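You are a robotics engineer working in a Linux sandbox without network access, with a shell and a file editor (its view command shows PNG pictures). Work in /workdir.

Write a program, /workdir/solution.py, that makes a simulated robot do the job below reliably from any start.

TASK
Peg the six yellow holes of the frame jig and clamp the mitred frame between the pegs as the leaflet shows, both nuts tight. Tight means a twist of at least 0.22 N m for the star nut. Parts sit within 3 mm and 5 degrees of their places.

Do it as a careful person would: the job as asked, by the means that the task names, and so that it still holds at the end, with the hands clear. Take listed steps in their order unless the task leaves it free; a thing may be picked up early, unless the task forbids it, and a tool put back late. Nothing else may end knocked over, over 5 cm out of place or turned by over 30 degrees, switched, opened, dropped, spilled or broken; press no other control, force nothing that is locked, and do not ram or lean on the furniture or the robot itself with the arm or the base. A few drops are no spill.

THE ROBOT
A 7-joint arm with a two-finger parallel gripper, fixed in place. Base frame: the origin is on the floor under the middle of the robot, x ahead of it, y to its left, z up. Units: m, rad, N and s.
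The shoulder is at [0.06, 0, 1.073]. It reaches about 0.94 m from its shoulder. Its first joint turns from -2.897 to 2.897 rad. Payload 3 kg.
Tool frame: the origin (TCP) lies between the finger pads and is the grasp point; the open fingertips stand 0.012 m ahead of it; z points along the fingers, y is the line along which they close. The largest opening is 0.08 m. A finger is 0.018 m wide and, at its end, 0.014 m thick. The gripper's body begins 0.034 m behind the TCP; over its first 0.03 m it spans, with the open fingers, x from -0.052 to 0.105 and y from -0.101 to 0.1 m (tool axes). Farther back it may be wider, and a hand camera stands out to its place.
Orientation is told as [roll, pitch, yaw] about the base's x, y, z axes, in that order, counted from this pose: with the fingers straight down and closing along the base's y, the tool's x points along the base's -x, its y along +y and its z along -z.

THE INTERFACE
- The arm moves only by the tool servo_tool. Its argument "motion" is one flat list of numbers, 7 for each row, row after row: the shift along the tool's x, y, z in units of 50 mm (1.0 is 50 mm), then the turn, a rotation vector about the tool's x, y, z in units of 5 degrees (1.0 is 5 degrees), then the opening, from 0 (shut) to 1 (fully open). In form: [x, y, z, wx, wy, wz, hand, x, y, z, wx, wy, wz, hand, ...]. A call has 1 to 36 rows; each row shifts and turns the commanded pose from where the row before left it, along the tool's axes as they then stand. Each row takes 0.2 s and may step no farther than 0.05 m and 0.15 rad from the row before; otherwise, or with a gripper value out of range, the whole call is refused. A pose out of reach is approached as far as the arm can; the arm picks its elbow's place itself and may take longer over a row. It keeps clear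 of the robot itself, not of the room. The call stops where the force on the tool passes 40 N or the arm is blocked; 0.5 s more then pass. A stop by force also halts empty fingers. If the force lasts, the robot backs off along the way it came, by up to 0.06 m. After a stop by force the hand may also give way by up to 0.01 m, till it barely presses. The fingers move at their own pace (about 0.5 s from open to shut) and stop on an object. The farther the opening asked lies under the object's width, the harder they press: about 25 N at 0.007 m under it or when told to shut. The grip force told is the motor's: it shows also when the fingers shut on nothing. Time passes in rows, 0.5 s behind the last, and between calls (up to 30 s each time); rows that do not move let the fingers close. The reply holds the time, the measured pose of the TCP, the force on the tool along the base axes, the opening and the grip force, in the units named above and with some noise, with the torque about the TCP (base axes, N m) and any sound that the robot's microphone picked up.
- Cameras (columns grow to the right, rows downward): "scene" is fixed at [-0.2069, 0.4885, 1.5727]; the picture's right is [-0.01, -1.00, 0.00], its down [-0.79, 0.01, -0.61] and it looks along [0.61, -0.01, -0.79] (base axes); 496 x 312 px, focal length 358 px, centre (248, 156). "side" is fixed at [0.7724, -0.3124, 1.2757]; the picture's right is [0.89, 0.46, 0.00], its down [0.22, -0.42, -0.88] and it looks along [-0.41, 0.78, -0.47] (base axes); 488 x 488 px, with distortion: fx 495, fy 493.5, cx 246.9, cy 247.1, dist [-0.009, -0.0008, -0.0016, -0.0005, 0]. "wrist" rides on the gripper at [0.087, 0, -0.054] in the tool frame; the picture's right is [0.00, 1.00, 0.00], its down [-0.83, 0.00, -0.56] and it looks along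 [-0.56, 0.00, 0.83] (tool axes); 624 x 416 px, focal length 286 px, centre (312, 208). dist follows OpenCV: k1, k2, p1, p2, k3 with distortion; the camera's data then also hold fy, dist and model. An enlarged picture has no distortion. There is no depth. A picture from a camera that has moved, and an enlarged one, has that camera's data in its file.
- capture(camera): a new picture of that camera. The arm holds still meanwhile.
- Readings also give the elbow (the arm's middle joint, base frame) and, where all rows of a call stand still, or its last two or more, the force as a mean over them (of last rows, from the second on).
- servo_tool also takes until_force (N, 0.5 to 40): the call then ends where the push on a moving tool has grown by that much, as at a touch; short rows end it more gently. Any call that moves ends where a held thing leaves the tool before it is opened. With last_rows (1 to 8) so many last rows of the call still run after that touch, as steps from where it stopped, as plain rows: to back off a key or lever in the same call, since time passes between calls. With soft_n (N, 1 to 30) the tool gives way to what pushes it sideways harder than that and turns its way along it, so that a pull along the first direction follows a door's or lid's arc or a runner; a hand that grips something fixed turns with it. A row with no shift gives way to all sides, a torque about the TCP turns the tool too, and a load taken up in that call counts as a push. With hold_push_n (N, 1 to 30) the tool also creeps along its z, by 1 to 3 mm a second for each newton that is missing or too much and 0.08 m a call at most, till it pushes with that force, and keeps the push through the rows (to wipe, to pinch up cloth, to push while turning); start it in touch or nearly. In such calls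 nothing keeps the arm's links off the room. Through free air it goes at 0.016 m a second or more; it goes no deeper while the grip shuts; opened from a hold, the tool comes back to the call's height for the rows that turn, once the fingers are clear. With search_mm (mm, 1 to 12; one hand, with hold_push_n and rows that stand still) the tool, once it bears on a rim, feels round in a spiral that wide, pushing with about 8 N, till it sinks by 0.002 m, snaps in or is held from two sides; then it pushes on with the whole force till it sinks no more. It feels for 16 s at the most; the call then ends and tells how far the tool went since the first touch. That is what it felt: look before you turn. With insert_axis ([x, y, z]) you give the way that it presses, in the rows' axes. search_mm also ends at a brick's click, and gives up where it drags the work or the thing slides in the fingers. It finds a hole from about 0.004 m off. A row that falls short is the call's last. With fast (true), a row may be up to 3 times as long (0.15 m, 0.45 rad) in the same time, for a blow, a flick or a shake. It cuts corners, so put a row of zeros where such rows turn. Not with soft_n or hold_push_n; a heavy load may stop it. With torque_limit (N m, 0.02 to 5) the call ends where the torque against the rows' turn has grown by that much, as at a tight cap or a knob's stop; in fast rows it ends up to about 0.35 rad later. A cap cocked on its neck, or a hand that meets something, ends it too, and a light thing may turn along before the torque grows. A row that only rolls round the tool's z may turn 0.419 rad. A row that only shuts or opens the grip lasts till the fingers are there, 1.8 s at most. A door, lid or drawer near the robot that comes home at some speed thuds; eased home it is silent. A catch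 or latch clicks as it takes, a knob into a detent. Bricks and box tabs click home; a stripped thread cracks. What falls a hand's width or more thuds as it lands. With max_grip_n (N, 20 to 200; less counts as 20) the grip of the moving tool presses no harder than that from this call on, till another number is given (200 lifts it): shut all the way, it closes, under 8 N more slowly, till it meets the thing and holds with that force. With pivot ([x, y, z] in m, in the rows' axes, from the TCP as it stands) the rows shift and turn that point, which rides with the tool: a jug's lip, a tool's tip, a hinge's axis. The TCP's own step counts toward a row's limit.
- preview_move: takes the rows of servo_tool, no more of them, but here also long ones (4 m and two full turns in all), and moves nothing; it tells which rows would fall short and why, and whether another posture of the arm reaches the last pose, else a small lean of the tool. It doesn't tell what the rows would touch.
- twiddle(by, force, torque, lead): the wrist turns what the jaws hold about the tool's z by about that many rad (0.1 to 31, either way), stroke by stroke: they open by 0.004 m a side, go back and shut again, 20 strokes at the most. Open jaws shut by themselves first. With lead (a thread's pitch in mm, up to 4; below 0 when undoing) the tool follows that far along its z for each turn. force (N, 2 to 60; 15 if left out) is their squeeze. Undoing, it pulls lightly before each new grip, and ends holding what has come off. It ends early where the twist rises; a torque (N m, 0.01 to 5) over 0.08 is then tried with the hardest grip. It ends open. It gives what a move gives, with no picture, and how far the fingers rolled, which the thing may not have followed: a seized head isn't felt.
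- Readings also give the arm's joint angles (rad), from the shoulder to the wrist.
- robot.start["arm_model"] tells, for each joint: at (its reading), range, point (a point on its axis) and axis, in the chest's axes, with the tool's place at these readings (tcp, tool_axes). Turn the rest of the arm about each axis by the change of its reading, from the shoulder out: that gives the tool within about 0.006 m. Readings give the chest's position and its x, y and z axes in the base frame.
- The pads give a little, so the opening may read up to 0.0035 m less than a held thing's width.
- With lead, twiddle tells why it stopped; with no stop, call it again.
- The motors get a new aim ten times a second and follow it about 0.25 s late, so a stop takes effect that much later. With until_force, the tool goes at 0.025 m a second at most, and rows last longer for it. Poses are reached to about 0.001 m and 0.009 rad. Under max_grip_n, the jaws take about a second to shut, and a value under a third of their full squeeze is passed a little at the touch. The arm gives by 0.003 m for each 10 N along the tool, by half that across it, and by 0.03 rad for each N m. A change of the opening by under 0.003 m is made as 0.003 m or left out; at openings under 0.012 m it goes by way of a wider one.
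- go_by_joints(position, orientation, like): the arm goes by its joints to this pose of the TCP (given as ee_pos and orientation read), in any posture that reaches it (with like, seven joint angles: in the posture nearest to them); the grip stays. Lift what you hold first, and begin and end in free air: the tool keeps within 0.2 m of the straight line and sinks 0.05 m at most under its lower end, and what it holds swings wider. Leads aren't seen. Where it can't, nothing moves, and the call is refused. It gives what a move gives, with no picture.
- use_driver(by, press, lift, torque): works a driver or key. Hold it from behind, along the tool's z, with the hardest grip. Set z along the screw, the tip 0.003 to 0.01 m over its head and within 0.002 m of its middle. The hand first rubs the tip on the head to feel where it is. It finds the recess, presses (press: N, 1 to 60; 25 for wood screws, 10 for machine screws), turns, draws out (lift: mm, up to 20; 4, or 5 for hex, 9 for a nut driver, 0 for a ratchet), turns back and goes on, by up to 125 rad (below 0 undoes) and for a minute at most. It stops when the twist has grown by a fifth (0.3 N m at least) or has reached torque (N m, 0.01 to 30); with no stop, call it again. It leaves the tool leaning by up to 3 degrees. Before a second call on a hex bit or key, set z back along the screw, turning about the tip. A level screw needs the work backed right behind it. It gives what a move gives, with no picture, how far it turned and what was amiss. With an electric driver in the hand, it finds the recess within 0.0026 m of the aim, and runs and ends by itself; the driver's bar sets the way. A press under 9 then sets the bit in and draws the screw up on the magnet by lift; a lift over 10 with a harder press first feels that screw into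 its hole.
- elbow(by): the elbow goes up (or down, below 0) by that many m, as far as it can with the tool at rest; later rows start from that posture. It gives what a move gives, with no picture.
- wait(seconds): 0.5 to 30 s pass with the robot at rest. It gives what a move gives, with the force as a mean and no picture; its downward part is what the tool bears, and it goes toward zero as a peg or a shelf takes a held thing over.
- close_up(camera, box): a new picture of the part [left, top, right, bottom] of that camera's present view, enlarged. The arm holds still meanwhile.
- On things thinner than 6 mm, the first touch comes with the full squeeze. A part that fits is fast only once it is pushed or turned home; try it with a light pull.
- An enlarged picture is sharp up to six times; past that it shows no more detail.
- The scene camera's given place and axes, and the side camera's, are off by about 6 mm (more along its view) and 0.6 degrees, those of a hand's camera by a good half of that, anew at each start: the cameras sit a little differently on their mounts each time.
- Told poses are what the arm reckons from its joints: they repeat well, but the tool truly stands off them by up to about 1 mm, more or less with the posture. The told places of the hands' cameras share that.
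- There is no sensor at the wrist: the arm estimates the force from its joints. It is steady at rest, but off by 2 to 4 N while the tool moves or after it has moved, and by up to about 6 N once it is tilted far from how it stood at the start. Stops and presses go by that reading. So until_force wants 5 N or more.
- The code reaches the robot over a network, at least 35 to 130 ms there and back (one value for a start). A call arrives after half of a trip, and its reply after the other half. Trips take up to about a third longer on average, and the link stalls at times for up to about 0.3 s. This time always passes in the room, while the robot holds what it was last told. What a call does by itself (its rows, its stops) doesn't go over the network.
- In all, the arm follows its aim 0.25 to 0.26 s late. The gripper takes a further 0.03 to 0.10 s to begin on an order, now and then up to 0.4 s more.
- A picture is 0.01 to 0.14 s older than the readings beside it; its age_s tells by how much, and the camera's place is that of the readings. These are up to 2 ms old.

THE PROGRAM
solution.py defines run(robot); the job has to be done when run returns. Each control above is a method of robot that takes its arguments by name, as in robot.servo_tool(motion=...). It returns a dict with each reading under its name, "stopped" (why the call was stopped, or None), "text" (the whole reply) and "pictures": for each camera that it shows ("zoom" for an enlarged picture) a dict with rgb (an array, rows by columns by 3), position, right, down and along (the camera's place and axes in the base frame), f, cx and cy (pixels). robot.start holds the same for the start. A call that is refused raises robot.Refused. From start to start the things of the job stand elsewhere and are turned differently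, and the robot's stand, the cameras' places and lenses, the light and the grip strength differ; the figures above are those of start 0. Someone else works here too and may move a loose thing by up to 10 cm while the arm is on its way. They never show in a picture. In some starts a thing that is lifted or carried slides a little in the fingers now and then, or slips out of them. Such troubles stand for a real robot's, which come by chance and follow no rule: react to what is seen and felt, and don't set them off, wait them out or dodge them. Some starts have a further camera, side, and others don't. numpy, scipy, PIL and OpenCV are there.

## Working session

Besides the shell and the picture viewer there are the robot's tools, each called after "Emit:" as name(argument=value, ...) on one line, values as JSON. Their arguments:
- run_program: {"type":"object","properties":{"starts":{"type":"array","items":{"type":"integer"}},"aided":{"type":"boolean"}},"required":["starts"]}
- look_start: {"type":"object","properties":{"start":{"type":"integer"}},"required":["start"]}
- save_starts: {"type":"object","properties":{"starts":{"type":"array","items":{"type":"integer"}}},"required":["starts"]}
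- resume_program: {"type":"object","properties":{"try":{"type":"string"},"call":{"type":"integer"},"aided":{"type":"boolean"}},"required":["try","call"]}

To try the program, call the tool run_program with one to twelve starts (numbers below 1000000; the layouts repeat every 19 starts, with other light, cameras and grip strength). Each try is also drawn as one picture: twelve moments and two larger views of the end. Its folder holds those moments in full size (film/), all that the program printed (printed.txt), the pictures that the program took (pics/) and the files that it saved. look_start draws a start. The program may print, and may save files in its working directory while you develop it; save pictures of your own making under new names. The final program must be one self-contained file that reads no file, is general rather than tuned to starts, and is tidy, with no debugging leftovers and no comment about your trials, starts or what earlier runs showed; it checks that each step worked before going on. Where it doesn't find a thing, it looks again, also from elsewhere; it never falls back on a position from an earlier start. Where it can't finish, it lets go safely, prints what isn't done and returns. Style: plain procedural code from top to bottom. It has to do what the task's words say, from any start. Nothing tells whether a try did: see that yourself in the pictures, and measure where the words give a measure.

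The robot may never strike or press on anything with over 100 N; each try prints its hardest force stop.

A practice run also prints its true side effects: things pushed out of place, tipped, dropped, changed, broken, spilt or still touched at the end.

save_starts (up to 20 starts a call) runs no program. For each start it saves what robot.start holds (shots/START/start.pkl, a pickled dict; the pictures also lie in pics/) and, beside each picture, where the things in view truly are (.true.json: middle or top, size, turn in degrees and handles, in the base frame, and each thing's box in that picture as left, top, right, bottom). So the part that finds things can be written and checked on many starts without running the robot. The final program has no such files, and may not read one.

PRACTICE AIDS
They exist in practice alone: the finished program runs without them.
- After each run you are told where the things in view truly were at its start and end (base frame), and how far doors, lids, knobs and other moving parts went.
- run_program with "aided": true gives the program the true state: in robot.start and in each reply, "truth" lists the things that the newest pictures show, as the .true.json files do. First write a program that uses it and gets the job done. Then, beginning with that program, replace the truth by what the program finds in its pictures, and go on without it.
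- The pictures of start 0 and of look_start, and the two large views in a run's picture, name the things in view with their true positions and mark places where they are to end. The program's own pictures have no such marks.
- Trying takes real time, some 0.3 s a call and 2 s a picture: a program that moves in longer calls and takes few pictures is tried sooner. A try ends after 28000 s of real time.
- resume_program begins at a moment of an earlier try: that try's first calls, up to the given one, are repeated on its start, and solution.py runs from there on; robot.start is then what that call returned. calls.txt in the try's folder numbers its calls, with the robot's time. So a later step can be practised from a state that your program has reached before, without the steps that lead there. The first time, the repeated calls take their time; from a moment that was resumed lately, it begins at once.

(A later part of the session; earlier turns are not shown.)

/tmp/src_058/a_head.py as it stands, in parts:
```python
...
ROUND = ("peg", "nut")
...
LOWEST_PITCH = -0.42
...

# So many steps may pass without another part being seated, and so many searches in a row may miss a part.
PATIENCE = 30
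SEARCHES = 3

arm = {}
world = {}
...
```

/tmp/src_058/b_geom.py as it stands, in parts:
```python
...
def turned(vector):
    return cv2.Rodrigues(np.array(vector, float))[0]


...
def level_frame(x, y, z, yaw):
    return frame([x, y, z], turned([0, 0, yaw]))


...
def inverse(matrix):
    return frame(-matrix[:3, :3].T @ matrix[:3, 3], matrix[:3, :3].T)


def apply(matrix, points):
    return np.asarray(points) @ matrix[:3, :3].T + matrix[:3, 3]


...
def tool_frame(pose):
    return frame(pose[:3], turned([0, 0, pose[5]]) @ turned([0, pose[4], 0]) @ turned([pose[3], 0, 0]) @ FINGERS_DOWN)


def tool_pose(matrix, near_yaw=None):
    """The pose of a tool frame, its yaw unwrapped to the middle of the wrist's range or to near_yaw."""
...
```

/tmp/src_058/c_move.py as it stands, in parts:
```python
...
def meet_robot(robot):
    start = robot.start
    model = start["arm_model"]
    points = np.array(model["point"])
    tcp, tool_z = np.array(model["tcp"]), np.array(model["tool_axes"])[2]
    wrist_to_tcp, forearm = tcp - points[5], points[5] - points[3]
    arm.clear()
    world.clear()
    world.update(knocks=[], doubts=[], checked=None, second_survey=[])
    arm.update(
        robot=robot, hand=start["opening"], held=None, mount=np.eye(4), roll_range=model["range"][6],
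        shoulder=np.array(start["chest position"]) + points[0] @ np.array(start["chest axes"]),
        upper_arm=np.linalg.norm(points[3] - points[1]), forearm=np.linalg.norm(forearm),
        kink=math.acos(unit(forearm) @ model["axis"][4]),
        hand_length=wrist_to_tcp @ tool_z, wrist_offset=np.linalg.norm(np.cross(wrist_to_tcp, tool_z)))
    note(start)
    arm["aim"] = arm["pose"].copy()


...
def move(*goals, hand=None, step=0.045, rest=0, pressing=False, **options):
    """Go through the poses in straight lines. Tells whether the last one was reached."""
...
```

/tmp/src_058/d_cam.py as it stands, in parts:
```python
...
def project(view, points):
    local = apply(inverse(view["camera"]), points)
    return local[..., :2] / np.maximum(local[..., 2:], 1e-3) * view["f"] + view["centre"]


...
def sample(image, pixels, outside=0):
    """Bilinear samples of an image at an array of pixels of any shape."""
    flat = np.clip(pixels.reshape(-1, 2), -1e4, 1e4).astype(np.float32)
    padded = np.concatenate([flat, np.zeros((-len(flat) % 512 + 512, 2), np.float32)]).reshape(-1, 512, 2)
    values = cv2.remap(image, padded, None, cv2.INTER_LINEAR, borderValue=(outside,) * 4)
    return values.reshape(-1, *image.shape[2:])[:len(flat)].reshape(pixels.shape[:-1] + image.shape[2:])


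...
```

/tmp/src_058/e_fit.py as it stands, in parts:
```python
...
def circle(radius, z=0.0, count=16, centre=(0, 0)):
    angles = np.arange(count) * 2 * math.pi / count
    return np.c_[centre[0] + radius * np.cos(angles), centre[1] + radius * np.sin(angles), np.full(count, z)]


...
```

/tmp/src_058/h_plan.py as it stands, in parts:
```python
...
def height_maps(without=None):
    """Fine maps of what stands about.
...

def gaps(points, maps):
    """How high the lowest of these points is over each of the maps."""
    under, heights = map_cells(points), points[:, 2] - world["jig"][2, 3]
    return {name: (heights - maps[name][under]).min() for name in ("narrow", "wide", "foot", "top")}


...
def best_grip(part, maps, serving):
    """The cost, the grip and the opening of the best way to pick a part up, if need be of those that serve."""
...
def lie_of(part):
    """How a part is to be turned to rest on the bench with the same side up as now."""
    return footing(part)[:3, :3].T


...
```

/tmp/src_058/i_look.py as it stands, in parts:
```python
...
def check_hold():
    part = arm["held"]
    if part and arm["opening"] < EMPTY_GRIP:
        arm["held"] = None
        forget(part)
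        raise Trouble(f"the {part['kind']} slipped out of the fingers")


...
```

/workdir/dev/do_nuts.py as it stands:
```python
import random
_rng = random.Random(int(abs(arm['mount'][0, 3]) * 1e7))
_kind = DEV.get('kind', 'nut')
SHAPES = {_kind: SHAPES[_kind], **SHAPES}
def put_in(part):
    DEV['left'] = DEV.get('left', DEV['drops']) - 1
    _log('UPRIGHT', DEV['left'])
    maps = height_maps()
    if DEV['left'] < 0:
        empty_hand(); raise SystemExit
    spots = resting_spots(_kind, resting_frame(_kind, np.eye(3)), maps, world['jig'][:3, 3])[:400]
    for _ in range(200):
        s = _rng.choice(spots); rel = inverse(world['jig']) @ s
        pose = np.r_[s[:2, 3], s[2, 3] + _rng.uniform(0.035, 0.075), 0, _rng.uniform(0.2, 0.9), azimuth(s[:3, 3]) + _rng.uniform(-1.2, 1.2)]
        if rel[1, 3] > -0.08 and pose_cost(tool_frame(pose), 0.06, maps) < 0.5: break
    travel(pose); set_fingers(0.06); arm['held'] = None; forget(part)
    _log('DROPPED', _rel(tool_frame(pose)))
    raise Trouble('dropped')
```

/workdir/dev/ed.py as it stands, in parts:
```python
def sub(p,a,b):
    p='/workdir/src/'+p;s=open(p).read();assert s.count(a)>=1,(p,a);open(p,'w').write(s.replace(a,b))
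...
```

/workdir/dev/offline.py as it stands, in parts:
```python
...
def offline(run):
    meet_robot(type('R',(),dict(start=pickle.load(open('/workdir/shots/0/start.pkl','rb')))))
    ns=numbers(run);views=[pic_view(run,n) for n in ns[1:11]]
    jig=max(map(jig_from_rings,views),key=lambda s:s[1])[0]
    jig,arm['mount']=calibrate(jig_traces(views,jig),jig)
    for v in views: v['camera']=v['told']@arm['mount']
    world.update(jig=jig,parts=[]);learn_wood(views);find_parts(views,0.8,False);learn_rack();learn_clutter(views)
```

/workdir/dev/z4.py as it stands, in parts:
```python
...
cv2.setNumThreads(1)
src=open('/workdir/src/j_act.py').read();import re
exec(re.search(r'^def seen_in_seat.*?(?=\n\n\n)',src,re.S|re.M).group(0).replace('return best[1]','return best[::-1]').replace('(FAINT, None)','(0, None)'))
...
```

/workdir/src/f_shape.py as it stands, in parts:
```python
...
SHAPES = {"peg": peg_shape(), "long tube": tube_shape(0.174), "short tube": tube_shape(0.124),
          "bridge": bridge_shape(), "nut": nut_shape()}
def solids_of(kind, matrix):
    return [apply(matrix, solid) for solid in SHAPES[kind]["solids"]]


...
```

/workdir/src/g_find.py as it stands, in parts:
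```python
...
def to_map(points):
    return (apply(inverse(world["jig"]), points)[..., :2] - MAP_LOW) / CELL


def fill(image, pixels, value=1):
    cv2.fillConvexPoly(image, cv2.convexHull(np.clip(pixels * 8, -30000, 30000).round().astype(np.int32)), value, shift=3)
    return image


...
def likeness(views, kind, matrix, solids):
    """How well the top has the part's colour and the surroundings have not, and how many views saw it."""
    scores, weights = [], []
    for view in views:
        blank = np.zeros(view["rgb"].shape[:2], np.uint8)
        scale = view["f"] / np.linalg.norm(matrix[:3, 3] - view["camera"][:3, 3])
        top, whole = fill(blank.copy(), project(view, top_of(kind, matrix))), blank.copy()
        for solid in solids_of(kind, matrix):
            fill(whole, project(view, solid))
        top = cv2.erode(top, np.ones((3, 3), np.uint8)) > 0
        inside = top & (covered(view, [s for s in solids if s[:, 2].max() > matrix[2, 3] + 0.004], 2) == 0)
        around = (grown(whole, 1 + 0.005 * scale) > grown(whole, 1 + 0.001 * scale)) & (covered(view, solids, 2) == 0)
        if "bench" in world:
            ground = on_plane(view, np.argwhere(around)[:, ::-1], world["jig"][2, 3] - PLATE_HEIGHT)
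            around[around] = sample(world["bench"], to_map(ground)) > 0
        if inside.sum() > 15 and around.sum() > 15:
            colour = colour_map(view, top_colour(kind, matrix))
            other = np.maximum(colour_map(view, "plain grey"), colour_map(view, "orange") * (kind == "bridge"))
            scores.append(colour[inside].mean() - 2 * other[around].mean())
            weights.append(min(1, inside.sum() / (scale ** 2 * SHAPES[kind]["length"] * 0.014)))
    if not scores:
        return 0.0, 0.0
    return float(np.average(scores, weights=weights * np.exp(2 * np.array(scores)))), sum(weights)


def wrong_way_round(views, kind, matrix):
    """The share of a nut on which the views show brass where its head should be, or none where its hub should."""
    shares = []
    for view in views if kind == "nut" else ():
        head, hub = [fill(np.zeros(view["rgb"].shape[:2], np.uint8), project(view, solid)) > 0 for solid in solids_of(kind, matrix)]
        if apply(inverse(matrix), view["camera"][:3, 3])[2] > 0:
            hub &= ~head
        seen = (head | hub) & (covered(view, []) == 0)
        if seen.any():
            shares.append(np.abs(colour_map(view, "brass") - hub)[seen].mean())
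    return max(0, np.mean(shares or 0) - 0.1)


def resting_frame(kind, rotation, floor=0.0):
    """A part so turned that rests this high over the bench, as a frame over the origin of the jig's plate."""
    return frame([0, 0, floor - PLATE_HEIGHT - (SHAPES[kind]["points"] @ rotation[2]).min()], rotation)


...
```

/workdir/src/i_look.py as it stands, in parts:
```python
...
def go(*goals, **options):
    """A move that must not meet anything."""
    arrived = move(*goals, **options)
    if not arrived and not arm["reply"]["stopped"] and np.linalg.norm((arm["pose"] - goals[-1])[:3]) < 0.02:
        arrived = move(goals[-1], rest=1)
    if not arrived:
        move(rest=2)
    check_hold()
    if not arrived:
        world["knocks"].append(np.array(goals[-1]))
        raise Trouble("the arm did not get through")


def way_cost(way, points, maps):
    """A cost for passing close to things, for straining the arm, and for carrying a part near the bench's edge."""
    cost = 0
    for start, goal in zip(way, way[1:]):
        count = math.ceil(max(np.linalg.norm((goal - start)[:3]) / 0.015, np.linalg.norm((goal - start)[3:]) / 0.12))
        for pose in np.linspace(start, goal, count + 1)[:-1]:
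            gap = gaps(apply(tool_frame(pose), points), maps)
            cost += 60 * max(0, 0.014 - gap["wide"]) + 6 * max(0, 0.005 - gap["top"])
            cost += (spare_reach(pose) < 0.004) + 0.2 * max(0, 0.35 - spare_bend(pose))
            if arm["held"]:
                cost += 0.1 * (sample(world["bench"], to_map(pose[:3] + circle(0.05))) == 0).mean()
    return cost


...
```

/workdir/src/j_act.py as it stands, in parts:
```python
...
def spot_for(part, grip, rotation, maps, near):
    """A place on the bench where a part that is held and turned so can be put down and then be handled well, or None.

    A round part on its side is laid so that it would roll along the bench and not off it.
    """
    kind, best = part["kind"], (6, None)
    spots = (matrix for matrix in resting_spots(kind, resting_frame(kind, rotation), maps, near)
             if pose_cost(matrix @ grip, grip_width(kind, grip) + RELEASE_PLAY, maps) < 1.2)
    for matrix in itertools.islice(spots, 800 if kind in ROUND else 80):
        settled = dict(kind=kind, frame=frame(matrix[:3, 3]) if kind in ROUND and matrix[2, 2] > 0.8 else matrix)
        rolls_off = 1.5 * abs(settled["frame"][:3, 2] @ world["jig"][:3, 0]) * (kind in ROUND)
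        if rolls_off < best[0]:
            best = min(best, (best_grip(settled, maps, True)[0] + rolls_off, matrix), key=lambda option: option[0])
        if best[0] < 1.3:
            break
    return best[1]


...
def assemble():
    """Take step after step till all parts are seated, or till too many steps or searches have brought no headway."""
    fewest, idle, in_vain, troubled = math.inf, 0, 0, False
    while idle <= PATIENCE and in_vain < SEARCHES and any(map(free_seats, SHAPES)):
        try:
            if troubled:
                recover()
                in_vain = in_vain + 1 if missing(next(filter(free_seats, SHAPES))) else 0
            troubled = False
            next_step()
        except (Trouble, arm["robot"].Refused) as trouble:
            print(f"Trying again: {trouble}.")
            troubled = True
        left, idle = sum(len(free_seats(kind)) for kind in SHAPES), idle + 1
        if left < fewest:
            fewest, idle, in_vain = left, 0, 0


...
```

```bash
cd /workdir; cat > /tmp/e1.py <<'EOF'
exec(open('dev/ed.py').read())
sub('g_find.py', '''        head, hub = [fill(np.zeros(view["rgb"].shape[:2], np.uint8), project(view, solid)) > 0 for solid in solids_of(kind, matrix)]
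''', '''        blank = np.zeros(view["rgb"].shape[:2], np.uint8)
        head, hub = [fill(blank.copy(), project(view, solid)) > 0 for solid in solids_of(kind, matrix)]
''')
sub('a_head.py', '''# So many steps may pass without another part being seated, and so many searches in a row may miss a part.
PATIENCE = 30
SEARCHES = 3
''', '''# So many steps may pass without another part being seated, so many searches in a row may miss a part,
# and so many moves in all may be stopped by something unseen.
PATIENCE = 30
SEARCHES = 3
BUMPS = 4
''')
sub('c_move.py', '''robot=robot, hand=start["opening"], held=None, mount''', '''robot=robot, hand=start["opening"], held=None, bumps=0, mount''')
sub('i_look.py', '''    arrived = move(*goals, **options)
    if not arrived and not arm["reply"]["stopped"] and np.linalg.norm((arm["pose"] - goals[-1])[:3]) < 0.02:
        arrived = move(goals[-1], rest=1)
    if not arrived:
        move(rest=2)
    check_hold()
    if not arrived:
        world["knocks"].append(np.array(goals[-1]))
''', '''    arrived = move(*goals, **options)
    stopped = bool(arm["reply"]["stopped"])
    if not arrived and not stopped and np.linalg.norm((arm["pose"] - goals[-1])[:3]) < 0.02:
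        arrived = move(goals[-1], rest=1)
    if not arrived:
        move(rest=2)
    check_hold()
    if not arrived:
        arm["bumps"] += stopped
        world["knocks"].append(np.array(goals[-1]))
''')
sub('i_look.py', '''                cost += 0.1 * (sample(world["bench"], to_map(pose[:3] + circle(0.05))) == 0).mean()
''', '''                cost += 0.1 * off_bench(pose[:3], 0.05)
''')
sub('h_plan.py', '''def gaps(points, maps):''', '''def off_bench(point, radius):
    """The share of a circle round a point that lies beyond the bench's edge."""
    return (sample(world["bench"], to_map(point + circle(radius))) == 0).mean()


def gaps(points, maps):''')
sub('j_act.py', '''        rolls_off = 1.5 * abs(settled["frame"][:3, 2] @ world["jig"][:3, 0]) * (kind in ROUND)
''', '''        along_bench = abs(settled["frame"][:3, 2] @ world["jig"][:3, 0])
        rolls_off = 1.5 * along_bench + 2 * off_bench(matrix[:3, 3], 0.08) if kind in ROUND else 0
''')
sub('j_act.py', '''    A round part on its side is laid so that it would roll along the bench and not off it.
''', '''    A round part is kept back from the edge, and on its side it is laid so that it would roll along the bench.
''')
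sub('j_act.py', '''    """Take step after step till all parts are seated, or till too many steps or searches have brought no headway."""''',
 '''    """Take step after step till all parts are seated, or till it is plain that there is no headway."""''')
sub('j_act.py', '''    while idle <= PATIENCE and in_vain < SEARCHES and any(map(free_seats, SHAPES)):''',
 '''    while idle <= PATIENCE and in_vain < SEARCHES and arm["bumps"] < BUMPS and any(map(free_seats, SHAPES)):''')
EOF
python /tmp/e1.py && ./build.sh final; awk 'length>130 {print FILENAME": "FNR": "length}' src/*.py; sed -n 1,100p src/h_plan.py; cat build.sh
```

```text
2163 solution.py


# ---------------------------------------------------------------- room for the hand
# Heights on the map count from the top of the jig's plate.

def learn_rack():
    """The pegs' rack, as a bar under the row of pegs."""
    row = np.array([part["frame"][:3, 3] for part in world["parts"] if part["kind"] == "peg"])
    if len(row) >= 2:
        along = np.linalg.svd(row[:, :2] - row[:, :2].mean(0))[2][0]
        bar = level_frame(*row[:, :2].mean(0), world["jig"][2, 3] - PLATE_HEIGHT, math.atan2(along[1], along[0]))
        ends = apply(inverse(bar), row)[:, 0]
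        world["rack"] = apply(bar, box_corners((ends.min() - 0.024, ends.max() + 0.024), (-0.02, 0.02), (0, RACK_HEIGHT)))


def bench_outline(wood):
    """The bench on the map: what its bare wood spans, behind the straight front edge at which most of it begins."""
    rows, columns = np.indices(wood.shape)
    seen = wood.any(0)
    fronts = [wood.argmax(0)[seen] - slope * columns[0, seen] for slope in BENCH_SLOPES]
    _, slope, front = max(((np.abs(starts - start) < 1.5).sum(), slope, start)
                          for slope, starts in zip(BENCH_SLOPES, fronts) for start in starts[::5])
    wood = wood * (rows - slope * columns > front - 1.5)
    return fill(np.zeros_like(wood), np.argwhere(wood)[:, ::-1].astype(float))


def learn_clutter(views):
    """The bench, the leaflets that lean back at its rear, and how high other things can stand at most.

    A thing can reach up to where some view sees the bare bench behind it.
    """
    grid, solids, states, kernel = cells(), known_solids() + rack_solids(), [], np.ones((3, 3), np.uint8)
    for view in views:
        warmth, _, brightness = (tints(view) - world["wood"]).transpose(2, 0, 1)
        dark_wood = cv2.morphologyEx(((warmth > 0.1) & (brightness < -0.5)).astype(np.uint8), cv2.MORPH_OPEN, np.ones((11, 11)))
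        odd = (colour_map(view, "grey") > 0.5) | (dark_wood > 0)
        states.append(np.where(covered(view, solids, 4), 2, odd * (1 - 0.1 * (brightness > 0.3))).astype(np.float32))

    def state_at(height):
        points = apply(world["jig"], grid + [0, 0, height - PLATE_HEIGHT])
        return np.min([sample(state, project(view, points), 2) for view, state in zip(views, states)], 0)

    def things(state, where):
        return cv2.morphologyEx(((state > 0.5) & (state < 1.01) & where).astype(np.uint8), cv2.MORPH_OPEN, kernel) > 0

    ground = state_at(0)
    bench = bench_outline(cv2.morphologyEx((ground < 0.3).astype(np.uint8), cv2.MORPH_OPEN, kernel, iterations=5))
    blobs, count = ndimage.label(things(ground, grid[..., 1] > PLATE_HALF[1]))
    leaflets, clutter = np.zeros((2, *ground.shape), np.float32)
    for blob in (blobs == label for label in range(1, count + 1)):
        if blob.sum() * CELL ** 2 > 0.006 and (ground[blob] < 0.95).mean() > 0.4:
            behind_foot = np.maximum.accumulate(blob, axis=0).cumsum(0) * CELL
            leaflets = np.maximum(leaflets, np.minimum(behind_foot * LEAFLET_SLOPE, 0.27))
    standing = things(ground, ((bench > 0) | (grid[..., 1] > 0)) & (leaflets == 0))
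    for height in np.arange(0.01, 0.27, 0.01):
        clutter[standing] = height
        state = state_at(height)
        standing &= state > 0.5
        if height < LOW_THINGS:
            standing |= things(state, grown(np.uint8(leaflets > 0), 16) + grown(1 - bench, 6) == 0)
    world.update(bench=bench, leaflets=leaflets, clutter=clutter)


def height_maps(without=None):
    """Fine maps of what stands about.

    They hold the heights of known things with a narrow and a wide margin, those of the clutter's foot and top,
    and how far the bare ground reaches round each cell.
    """
    size = tuple(np.round((MAP_HIGH - MAP_LOW) / FINE_CELL).astype(int))
    known, clutter = [cv2.warpAffine(world[name].astype(np.float32), np.eye(2, 3) * CELL / FINE_CELL, size) - PLATE_HEIGHT
                      for name in ("leaflets", "clutter")]
    bench = cv2.resize(world["bench"], size, interpolation=cv2.INTER_NEAREST) > 0
    before_bench = (bench.cumsum(0) == 0) & bench.any(0)
    known[before_bench] = clutter[before_bench] = -0.2
    solids = np.full_like(known, -1)
    for solid in sorted([*known_solids(without), *rack_solids()], key=lambda solid: solid[:, 2].max()):
        fill(solids, to_map(solid) * CELL / FINE_CELL, solid[:, 2].max() - world["jig"][2, 3])
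    known, clutter = np.maximum(known, solids), grown(clutter, 3)
    bare = bench & (np.maximum(known, clutter) < 0.002 - PLATE_HEIGHT)
    return dict(narrow=grown(known, 1), wide=grown(known, 6), foot=np.minimum(clutter, LOW_THINGS - PLATE_HEIGHT), top=clutter,
                ground=cv2.distanceTransform(bare.astype(np.uint8), cv2.DIST_L2, 5) * FINE_CELL)


def map_cells(points):
    limit = np.round((MAP_HIGH - MAP_LOW) / FINE_CELL) - 1
    return tuple(np.clip(to_map(points) * CELL / FINE_CELL, 0, limit).round().astype(int).T[::-1])


def room_round(points, maps):
    return maps["ground"][map_cells(points)].min()


def off_bench(point, radius):
    """The share of a circle round a point that lies beyond the bench's edge."""
    return (sample(world["bench"], to_map(point + circle(radius))) == 0).mean()


def gaps(points, maps):
    """How high the lowest of these points is over each of the maps."""
#!/bin/bash
# build.sh [options-dict]  -> solution.py with the dev hook; build.sh final -> without
cd /workdir
cat src/[a-y]_*.py > solution.py
if [ "$1" != final ]; then python - "${1:-dict()}" >> solution.py <<'P'
import sys;print(open('dev/hook.py').read().replace('%OPTIONS%',sys.argv[1]))
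P
fi
python dev/lint.py; wc -l solution.py
```

```bash
cd /workdir; cat dev/offline.py; ls runs | tail -25; grep -n "def circle" -A4 src/*.py; grep -n "def sample" -A10 src/*.py; grep -n "def to_map" -A5 src/*.py
```

```text
exec(open('/workdir/dev/lib.py').read())
import re
def pic_view(run,n,opening=0.08):
    f=f'/workdir/runs/{run}/pics/{n:03d}_wrist'
    c=json.load(open(f+'.json'));c['rgb']=cv2.imread(f+'.png')[...,::-1]
    R=Rotation.from_matrix(np.array([c[k] for k in ('right','down','along')]).T).as_matrix()
    own=np.array([[0,1,0],[-CAMERA_ALONG[2],0,CAMERA_ALONG[0]],CAMERA_ALONG]).T
    tool=frame(c['position'],R)@inverse(frame(CAMERA_PLACE,own))
    arm['pose']=tool_pose(tool);arm['opening']=opening
    return view_of(c,True)
def numbers(run): return sorted(int(re.findall(r'(\d+)_wrist',f)[0]) for f in glob.glob(f'/workdir/runs/{run}/pics/*_wrist.json'))
def offline(run):
    meet_robot(type('R',(),dict(start=pickle.load(open('/workdir/shots/0/start.pkl','rb')))))
    ns=numbers(run);views=[pic_view(run,n) for n in ns[1:11]]
    jig=max(map(jig_from_rings,views),key=lambda s:s[1])[0]
    jig,arm['mount']=calibrate(jig_traces(views,jig),jig)
    for v in views: v['camera']=v['told']@arm['mount']
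    world.update(jig=jig,parts=[]);learn_wood(views);find_parts(views,0.8,False);learn_rack();learn_clutter(views)
057_start76
057_start77
057_start78
057_start79
057_start80
057_start81
057_start82
057_start83
057_start84
058_start1000
058_start1001
058_start1002
058_start1003
058_start1004
058_start1005
058_start1006
058_start1007
058_start1008
058_start1009
059_start85
059_start86
059_start87
059_start88
059_start89
059_start90
src/e_fit.py:12:def circle(radius, z=0.0, count=16, centre=(0, 0)):
src/e_fit.py-13-    angles = np.arange(count) * 2 * math.pi / count
src/e_fit.py-14-    return np.c_[centre[0] + radius * np.cos(angles), centre[1] + radius * np.sin(angles), np.full(count, z)]
src/e_fit.py-15-
src/e_fit.py-16-
src/e_fit.py:17:def circle_edges(radius, z, side, count=36, centre=(0, 0)):
src/e_fit.py-18-    outward = circle(1, 0, count)
src/e_fit.py-19-    return np.c_[circle(radius, z, count, centre), -outward[:, 1], outward[:, 0], outward[:, 2], np.tile([side, 1], (count, 1))]
src/e_fit.py-20-
src/e_fit.py-21-
src/d_cam.py:41:def sample(image, pixels, outside=0):
src/d_cam.py-42-    """Bilinear samples of an image at an array of pixels of any shape."""
src/d_cam.py-43-    flat = np.clip(pixels.reshape(-1, 2), -1e4, 1e4).astype(np.float32)
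src/d_cam.py-44-    padded = np.concatenate([flat, np.zeros((-len(flat) % 512 + 512, 2), np.float32)]).reshape(-1, 512, 2)
src/d_cam.py-45-    values = cv2.remap(image, padded, None, cv2.INTER_LINEAR, borderValue=(outside,) * 4)
src/d_cam.py-46-    return values.reshape(-1, *image.shape[2:])[:len(flat)].reshape(pixels.shape[:-1] + image.shape[2:])
src/d_cam.py-47-
src/d_cam.py-48-
src/d_cam.py-49-def viewpoint(target, distance, yaw, pitches):
src/d_cam.py-50-    """The first reachable pose, by these pitches, from which the hand camera looks at the target."""
src/d_cam.py-51-    for pitch in pitches:
src/g_find.py:13:def to_map(points):
src/g_find.py-14-    return (apply(inverse(world["jig"]), points)[..., :2] - MAP_LOW) / CELL
src/g_find.py-15-
src/g_find.py-16-
src/g_find.py-17-def fill(image, pixels, value=1):
src/g_find.py-18-    cv2.fillConvexPoly(image, cv2.convexHull(np.clip(pixels * 8, -30000, 30000).round().astype(np.int32)), value, shift=3)
```

```bash
cd /workdir; cat > /tmp/t_spot.py <<'EOF'
exec(open('/workdir/dev/offline.py').read())
import time
for run in ('058_start1005','058_start1001','058_start1003','058_start1007'):
    offline(run)
    for kind in ('nut','peg'):
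        part=[p for p in world['parts'] if p['kind']==kind][0]
        for xy in ((0.18,-0.16),(-0.2,-0.1)):
            p=dict(part); world['parts']=[q for q in world['parts'] if q is not part]+[p]
            p['frame']=world['jig']@level_frame(*xy,0,0.5)@resting_frame(kind,turned([math.pi/2,0,0])); p['astray']=True
            maps=height_maps(p); t=time.time()
            cost,grip,op=best_grip(p,maps,True)
            if grip is None: print(run,kind,xy,'no grip'); part=p; continue
            tilt = math.acos(np.clip(p["frame"][2, 2], -1, 1))
            pitch = max(LOWEST_PITCH, tool_pose(p["frame"] @ grip)[4] - tilt)
            s=spot_for(p,grip,(tool_frame([0, 0, 0, 0, pitch, 0]) @ inverse(grip))[:3, :3],maps,p['frame'][:3,3])
            print(run,kind,xy,round(cost,2),None if s is None else (np.round(apply(inverse(world['jig']),s[:3,3])*1000),round(s[2,2],2),off_bench(s[:3,3],0.08)),round(time.time()-t,1))
            part=p
EOF
OMP_NUM_THREADS=1 python /tmp/t_spot.py
```

```text
058_start1005 nut (0.18, -0.16) no grip
058_start1005 nut (-0.2, -0.1) no grip
058_start1005 peg (0.18, -0.16) no grip
058_start1005 peg (-0.2, -0.1) no grip
058_start1001 nut (0.18, -0.16) no grip
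058_start1001 nut (-0.2, -0.1) no grip
058_start1001 peg (0.18, -0.16) no grip
058_start1001 peg (-0.2, -0.1) no grip
058_start1003 nut (0.18, -0.16) no grip
058_start1003 nut (-0.2, -0.1) no grip
058_start1003 peg (0.18, -0.16) no grip
058_start1003 peg (-0.2, -0.1) no grip
058_start1007 nut (0.18, -0.16) no grip
058_start1007 nut (-0.2, -0.1) no grip
058_start1007 peg (0.18, -0.16) no grip
058_start1007 peg (-0.2, -0.1) no grip
```

```bash
cd /workdir; sed -n 100,320p src/h_plan.py; sed -n 14,20p dev/offline.py; cat dev/lib.py | head -30
```

```text
    """How high the lowest of these points is over each of the maps."""
    under, heights = map_cells(points), points[:, 2] - world["jig"][2, 3]
    return {name: (heights - maps[name][under]).min() for name in ("narrow", "wide", "foot", "top")}


def hand_body():
    shell = box_surface((-0.021, 0.021), (-0.102, 0.102), (-0.105, -0.034), 0.006)
    shell[:, 0] *= np.interp(shell[:, 2], [-0.075, -0.034], [1.55, 1])
    wrist = [circle(0.055, z, 24) for z in np.arange(-0.26, -0.1, 0.015)]
    fittings = [box_surface(x, (-0.02, 0.02), (-0.09, z), 0.008)
                for x, z in (((-0.052, -0.028), -0.0435), ((0.03, 0.07), -0.058), ((0.07, 0.105), -0.044))]
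    return np.concatenate([shell, *wrist, *fittings])


HAND_BODY = hand_body()
FINGER = box_surface((-0.009, 0.009), (0, 0.014), (-0.034, 0.012), 0.0045)
FINGER[:, :2] *= np.c_[np.interp(FINGER[:, 2], [-0.022, -0.005], [1.17, 1]), np.interp(FINGER[:, 2], [-0.022, -0.005], [1.85, 1])]


def hand_points(opening):
    finger = FINGER + [0, opening / 2, 0]
    return np.concatenate([HAND_BODY, finger, finger * [1, -1, 1]])


def crowding(points, maps):
    """A cost for points of the hand or of its load being here; infinite where they would hit a known thing."""
    gap = gaps(points, maps)
    if gap["narrow"] < 0.0015:
        return math.inf
    return 0.7 * (gap["wide"] < 0) + 3 * (gap["foot"] < 0) + 0.4 * (gap["top"] < 0) + 25 * max(0, -gap["top"])


def pose_cost(tool, opening, maps):
    pose = tool_pose(tool)
    if not (reachable(pose) and reachable(raised(pose, HOVER))):
        return math.inf
    knocks = sum(np.linalg.norm((pose - other)[:2]) < 0.012 and np.linalg.norm((pose - other)[3:]) < 0.25
                 for other in world["knocks"])
    strain = 0.3 * (spare_reach(pose) < 0.02) + 0.2 * (spare_roll(pose) < 0.4) + 8 * max(0, 0.15 - spare_bend(pose)) ** 2
    return crowding(apply(tool, hand_points(opening)), maps) + strain + 2 * knocks


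# ---------------------------------------------------------------- choosing grips
# A grip is the tool's frame in the frame of the part.

def seat_frames(kind):
    """The places of this kind of part in the jig's frame."""
    if kind == "peg":
        return [level_frame(x, y, 0.008, 0) for x, y in YELLOW_HOLES]
    if kind == "long tube":
        return [level_frame(0, -0.052, 0.01, 0), level_frame(0, 0.052, 0.01, math.pi)]
    if kind == "short tube":
        return [level_frame(0.077, 0, 0.01, math.pi / 2), level_frame(-0.077, 0, 0.01, -math.pi / 2)]
    return [level_frame(x, y, 0.028 if kind == "bridge" else 0.047, math.pi / 2) for x, y in STUDS]


def spins(kind):
    """The turns about its upright axis that leave a part looking the same."""
    count = {"peg": 24, "nut": 6, "bridge": 2}.get(kind, 1)
    return [level_frame(0, 0, 0, 2 * math.pi * k / count) for k in range(count)]


def seated(kind):
    return [part for part in world["parts"] if part["kind"] == kind and part["seat"] is not None]


def free_seats(kind):
    return sorted(set(range(SHAPES[kind]["count"])) - {part["seat"] for part in seated(kind)})


def fingertip_drop(pitch):
    return 0.012 * math.cos(pitch) + 0.009 * abs(math.sin(pitch))


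def upright(part):
    return part["frame"][2, 2] > 0.8


def tumbled(part):
    return part["kind"] in ROUND and not upright(part)


def footing(part):
    """The frame, in the part's own, from which it is gripped.

    Its z is that of the face that looks up; for a fallen round part it is level, with its x towards the part's top.
    """
    matrix = part["frame"]
    if part["kind"] not in ROUND:
        quarters = round(math.atan2(matrix[2, 1], matrix[2, 2]) / (math.pi / 2))
        return nudge([0, 0, 0, -quarters * math.pi / 2, 0, 0])
    if upright(part):
        return np.eye(4)
    along = matrix[:3, 2 if matrix[2, 2] > -0.95 else 0]
    return inverse(matrix) @ level_frame(*matrix[:3, 3], math.atan2(along[1], along[0]))


def grip_width(kind, grip):
    return np.ptp(SHAPES[kind]["points"] @ grip[:3, 1])


def grips(part):
    """All ways to hold a part, each with its cost and whether it serves to seat the part or to set it upright."""
    kind, shape = part["kind"], SHAPES[part["kind"]]
    base = footing(part)
    heights = apply(inverse(base), shape["points"])[:, 2]
    steps = round(shape["span"] / 0.004)
    shifts, usual, shallowest = np.arange(-steps, steps + 1) * 0.004, heights.max() - GRIP_DEPTH[kind], heights.max() + 0.002
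    turns = spins(kind if kind in ROUND and abs(base[2, 2]) > 0.95 else "bridge")
    if kind == "nut" and part.get("astray") and len(turns) > 2:
        turns = spins("peg")
    if tumbled(part):
        along = (shape["height"] / 2 - GRIP_DEPTH[kind]) * base[2, :3]
        shifts, usual = [along[0]], max(along[2], heights.max() - 0.026)
        shallowest = usual + 0.007
    depths = 1 if kind in ROUND and not part.get("astray") else 2
    for shift, turn, pitch, shallow in itertools.product(shifts, turns, PITCHES, range(depths)):
        height = max(shallowest if shallow else usual, heights.min() + fingertip_drop(pitch) + 0.003)
        grip = base @ frame([shift, 0, height]) @ turn @ tool_frame([0, 0, 0, 0, pitch, 0])
        cost = (shift / 0.025) ** 2 + (pitch / 0.35) ** 2 + 0.1 * abs(pitch) + 0.9 * shallow
        if upright(part):
            end_unseen = apply(inverse(grip), shape["points"])[:, 0].max() > CAMERA_PLACE[0] + 0.01
            serves = abs(shift) <= SEATING_SHIFT[kind] and abs(pitch) <= SEATING_PITCH[kind] and not (shallow and kind in ROUND)
            yield grip, cost + 0.5 * end_unseen, serves
        elif kind in ROUND:
            serves = pitch > 0.75 and (base @ turn)[2, 0] > -0.1 and not shallow
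            yield grip, 2 - 2 * pitch if serves else 1 + abs(pitch) + 0.5 * shallow, serves
        else:
            serves = -shift * turn[0, 0] > 0.034 and pitch <= 0
            yield grip, 50 * abs(abs(shift) - 0.044) + 2 * abs(pitch + 0.25) + shallow if serves else cost, serves


def pinches(part):
    """The ways to pinch a fallen round part from any side. It may turn as the fingers close, so they serve only to move it."""
    for turn in np.arange(24) * math.pi / 12:
        level = footing(part) @ level_frame(0, 0, 0, turn)
        points = apply(inverse(level), SHAPES[part["kind"]]["points"])
        low, middle = points.min(0), (points.min(0) + points.max(0)) / 2
        for aside, pitch, lift in itertools.product((0, -0.005, 0.005, -0.01, 0.01), (0, -0.25, 0.25, 0.55), (0, 0.009, 0.014)):
            height = max(lift, low[2] + fingertip_drop(pitch) + 0.003)
            cost = 1.5 + abs(math.sin(turn)) + abs(math.sin(2 * turn)) + abs(pitch) + 70 * (abs(aside) + lift)
            yield level @ tool_frame([middle[0] + aside, middle[1], height, 0, pitch, 0]), cost, False


def seats_at_once(part):
    """Tells whether a part can go from where it lies to its seat in one grip."""
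    return upright(part) or part["kind"] == "peg" and part["frame"][2, 2] > -0.3


def widest_opening(width, tool, maps):
    """The opening with which to come down round a part of this width, and the cost of that."""
    plays = (0.016, 0), (0.010, 0.3), (0.005, 0.9)
    return min((pose_cost(tool, width + play, maps) + cost, width + play) for play, cost in plays)[::-1]


def best_seat(kind, grip, maps):
    """The cost, the number and the frame (in the jig's) of the best free seat for a part that is held so."""
    options = []
    for seat in free_seats(kind)[:1 if kind == "peg" and grip[2, 2] < -0.85 else None]:
        for spin in spins(kind)[::2 if kind == "peg" else 1]:
            place = seat_frames(kind)[seat] @ spin
            tool = world["jig"] @ place @ grip
            swing = abs(tool_pose(tool)[5] - arm["aim"][5])
            options.append((pose_cost(tool, SHAPES[kind]["width"] + RELEASE_PLAY, maps) + 0.03 * swing, seat, place))
    return min(options, key=lambda option: option[0])


def best_grip(part, maps, serving):
    """The cost, the grip and the opening of the best way to pick a part up, if need be of those that serve."""
    best, options = (math.inf, None, None), [*grips(part), *(pinches(part) if tumbled(part) and not serving else ())]
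    for grip, cost, serves in sorted(options, key=lambda option: option[1]):
        if cost >= best[0]:
            break
        if serves or not serving:
            tool = part["frame"] @ grip
            opening, extra = widest_opening(grip_width(part["kind"], grip), tool, maps)
            roll, _, yaw = tool_pose(tool)[3:]
            cost += extra + 3 * roll ** 2 + 0.03 * abs(yaw - arm["aim"][5])
            if serving and seats_at_once(part) and cost < best[0]:
                cost += best_seat(part["kind"], grip, maps)[0]
            if cost < best[0]:
                best = cost, grip, opening
    return best


def rolling_frames(part, grip, maps):
    """The frames through which a long part is rolled from its side, with the held end out over the bench's edge.

    The last is the one in which it then lies flat. Gives None if there is no room.
    """
    kind, shift, options = part["kind"], grip[0, 3], []
    points, opening = SHAPES[kind]["points"], grip_width(kind, grip) + 0.02
    for x, slant, way, out in itertools.product(np.arange(-0.3, 0.31, 0.025), (0, 0.3, -0.3, 0.55, -0.55), (1, -1),
                                                (0.015, 0.021)):
        edge = MAP_LOW[1] + CELL * world["bench"][:, round((x - MAP_LOW[0]) / CELL)].argmax()
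        level = world["jig"] @ level_frame(x, edge - out, 0, slant - math.copysign(math.pi / 2, shift)) @ frame([-shift, 0, 0])
        frames = [level @ resting_frame(kind, turned([way * roll, 0, 0]) @ lie_of(part)) for roll in (*ROLLS, math.pi / 2)]
        frames[-1] = right_way_up(frames[-1])
        borne = abs(shift) * math.cos(slant) - out
        if borne > 0.013 and spare_roll(tool_pose(frames[0] @ grip)) > 1.4:
            tools = [frames[0] @ grip, frames[3] @ grip, frames[-2] @ grip, frames[-2] @ grip @ frame([0, 0, -0.035])]
            hand = apply(tools[-1], HAND_BODY)
            over_stand = hand[np.linalg.norm(hand[:, :2], axis=1) < STAND_RADIUS, 2] < frames[0][2, 3] + 0.02
            if not over_stand.any() and crowding(apply(frames[-1], points) + [0, 0, 0.003], maps) < 0.1:
                cost = max(pose_cost(tool, opening, maps) for tool in tools) - 30 * min(borne, 0.025)
                options.append((cost + 0.5 * np.linalg.norm((frames[0] - part["frame"])[:3, 3]), frames))
    options = [(cost + best_grip(dict(kind=kind, frame=frames[-1]), maps, True)[0], frames)
               for cost, frames in sorted(options, key=lambda option: option[0])[:10] if cost < 3]
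    return min(options, key=lambda option: option[0], default=(0, None))[1]


def right_way_up(matrix):
    """The upright frame of a long part that lies flat; upside down it looks the same."""
    return matrix if matrix[2, 2] > -0.5 else matrix @ nudge([0, 0, 0, 0, math.pi, 0])


def lie_of(part):
    """How a part is to be turned to rest on the bench with the same side up as now."""
    return footing(part)[:3, :3].T


    ns=numbers(run);views=[pic_view(run,n) for n in ns[1:11]]
    jig=max(map(jig_from_rings,views),key=lambda s:s[1])[0]
    jig,arm['mount']=calibrate(jig_traces(views,jig),jig)
    for v in views: v['camera']=v['told']@arm['mount']
    world.update(jig=jig,parts=[]);learn_wood(views);find_parts(views,0.8,False);learn_rack();learn_clutter(views)
import sys,pickle,time,glob,json;sys.path.insert(0,'/workdir')
for f in sorted(glob.glob('/workdir/src/[a-y]_*.py')): exec(compile(open(f).read(),f,'exec'))
from tr import truth
np.set_printoptions(suppress=True,linewidth=200)
def load_survey(i):
    p=sorted(glob.glob(f'/workdir/runs/*_start{i}/survey.pkl'))[-1]
    d=pickle.load(open(p,'rb'));arm.clear();world.clear();arm.update(d['arm']);return d
def true_jig(i):
    T=truth(i%19);P=np.array([t['centre'] for t in T if 'peg' in t['name']]);yaw=[t['yaw'] for t in T if 'peg' in t['name']][0]
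    K=level_frame(*P.mean(0)[:2],0,np.radians(yaw));return K@frame([0.195,0.02,0.78])
def save(name,img): cv2.imwrite(name,np.ascontiguousarray(img[...,::-1]))
def tile(ims,cols):
    h=max(i.shape[0] for i in ims);w=max(i.shape[1] for i in ims);rows=-(-len(ims)//cols)
    out=np.zeros((rows*h,cols*w,3),np.uint8)
    for k,i in enumerate(ims): out[k//cols*h:k//cols*h+i.shape[0],k%cols*w:k%cols*w+i.shape[1]]=i
    return out
KIND={'locating peg':'peg','long mitred tube':'long tube','short mitred tube':'short tube','clamp bridge':'bridge','star nut':'nut'}
def true_parts(T):
    return [(KIND[t['name']],level_frame(*t['centre'],np.radians(t['yaw']+(90 if t['name'] in('clamp bridge','star nut') else 0)))) for t in T if t['name'] in KIND]
def overlay(view,items,zoom=3,crop=None,gamma=0.7):
    im=cv2.resize((255*(view['rgb']/255)**gamma).astype(np.uint8),None,fx=zoom,fy=zoom,interpolation=cv2.INTER_CUBIC)
    for kind,m in items:
        e=jig_edges() if kind=='jig' else edges_of(kind)(view,m)
        for u,v in (project(view,apply(m,e[:,:3]))+0.5)*zoom-0.5:
            if abs(u)<1e4 and abs(v)<1e4: cv2.circle(im,(int(round(u)),int(round(v))),1 if zoom>3 else 0,(0,255,0),-1)
    if crop:
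        x,y,h=crop;x=int(np.clip(x,h,624-h));y=int(np.clip(y,h,416-h));im=im[(y-h)*zoom:(y+h)*zoom,(x-h)*zoom:(x+h)*zoom]
    return im
def setup(i):
    d=load_survey(i);J,M=calibrate(d['views'],d['jig']);arm['mount']=M
```

```bash
cd /workdir; cat > /tmp/t_spot.py <<'EOF'
exec(open('/workdir/dev/offline.py').read())
import time
for run in ('058_start1005','058_start1001'):
    offline(run)
    for kind in ('nut','peg'):
        part=[p for p in world['parts'] if p['kind']==kind][0]
        for xy,yaw in itertools.product(((0.18,-0.14),),(0.5,2,3.5,5)):
            p=dict(part); world['parts']=[q for q in world['parts'] if q is not part]+[p]; part=p
            p['frame']=world['jig']@level_frame(*xy,0,yaw)@resting_frame(kind,turned([math.pi/2,0,0])); p['astray']=True
            maps=height_maps(p); t=time.time()
            cost,grip,op=best_grip(p,maps,True)
            if grip is None:
                cost,grip,op=best_grip(p,maps,False)
                if grip is None: print(run,kind,xy,'no grip'); continue
                rot=lie_of(p); how='move'
            else:
                tilt = math.acos(np.clip(p["frame"][2, 2], -1, 1))
                pitch = max(LOWEST_PITCH, tool_pose(p["frame"] @ grip)[4] - tilt)
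                rot=(tool_frame([0, 0, 0, 0, pitch, 0]) @ inverse(grip))[:3, :3]; how='stand'
            s=spot_for(p,grip,rot,maps,p['frame'][:3,3])
            print(run,kind,yaw,how,round(cost,2),None if s is None else (np.round(apply(inverse(world['jig']),s[:3,3])*1000),round(s[2,2],2),off_bench(s[:3,3],0.08)),round(time.time()-t,1))
EOF
OMP_NUM_THREADS=1 python /tmp/t_spot.py
```

```text
058_start1005 nut 0.5 move 1.34 (array([300., -25., -24.]), np.float64(0.0), np.float64(0.0)) 1.3
058_start1005 nut 2 move 1.13 (array([ 175., -200.,  -24.]), np.float64(0.0), np.float64(0.4375)) 0.7
058_start1005 nut 3.5 move 1.73 (array([ 175., -200.,  -24.]), np.float64(0.0), np.float64(0.4375)) 0.7
058_start1005 nut 5 move 1.01 (array([300., -25., -24.]), np.float64(0.0), np.float64(0.0)) 1.3
058_start1005 peg 0.5 move 1.04 (array([300., -50., -27.]), np.float64(0.0), np.float64(0.0)) 4.2
058_start1005 peg 2 move 1.71 (array([300., -50., -27.]), np.float64(0.0), np.float64(0.0)) 3.7
058_start1005 peg 3.5 move 1.53 (array([300., -50., -27.]), np.float64(0.0), np.float64(0.0)) 3.4
058_start1005 peg 5 move 1.71 (array([300., -50., -27.]), np.float64(0.0), np.float64(0.0)) 4.4
058_start1001 nut 0.5 move 1.04 (array([175.,  25., -24.]), np.float64(0.0), np.float64(0.0)) 0.9
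058_start1001 nut 2 stand 0.21 (array([ 175., -150.,  -27.]), np.float64(0.97), np.float64(0.1875)) 0.1
058_start1001 nut 3.5 move 1.03 (array([ 175., -175.,  -24.]), np.float64(0.0), np.float64(0.3125)) 0.2
058_start1001 nut 5 move 1.01 (array([175.,  25., -24.]), np.float64(0.0), np.float64(0.0)) 1.0
058_start1001 peg 0.5 move 1.04 (array([200.,  25., -27.]), np.float64(0.0), np.float64(0.0)) 6.1
058_start1001 peg 2 stand 1.18 (array([ 250., -150.,  -13.]), np.float64(0.94), np.float64(0.1875)) 0.2
058_start1001 peg 3.5 move 1.03 (array([350.,  50., -27.]), np.float64(0.0), np.float64(0.0)) 5.8
058_start1001 peg 5 move 1.71 (array([200.,  25., -27.]), np.float64(0.0), np.float64(0.0)) 6.3
```

```bash
cd /workdir; ./build.sh final; rm -rf /tmp/src_060; cp -r src /tmp/src_060; cp solution.py /tmp/solution_060.py; tail -20 solution.py
```

```text
2163 solution.py
            faults.append(f"{count} of {SHAPES[kind]['count']} {kind}s are seen in place")
    return faults + ["a nut is not tight" for nut in seated("nut") if not nut["tight"]]


def run(robot):
    meet_robot(robot)
    try:
        survey()
        assemble()
        empty_hand()
        faults = shortcomings()
    except (Trouble, robot.Refused) as trouble:
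        faults = [str(trouble)]
    if arm["held"]:
        home = tool_pose(arm["held"]["home"] @ arm["held"]["grip"])
        move(at_height(arm["aim"], home[2] + 0.12), raised(home, 0.12))
        move(at_height(arm["aim"], home[2] - 0.002), step=0.005, until_force=TOUCH)
        set_fingers(arm["opening"] + RELEASE_PLAY)
    move(at_height(arm["aim"], max(arm["aim"][2], robot.start["ee_pos"][2] - 0.08)))
    print(f"Not done: {'; '.join(faults)}." if faults else "The frame is clamped in the jig and both nuts are tight.")
```

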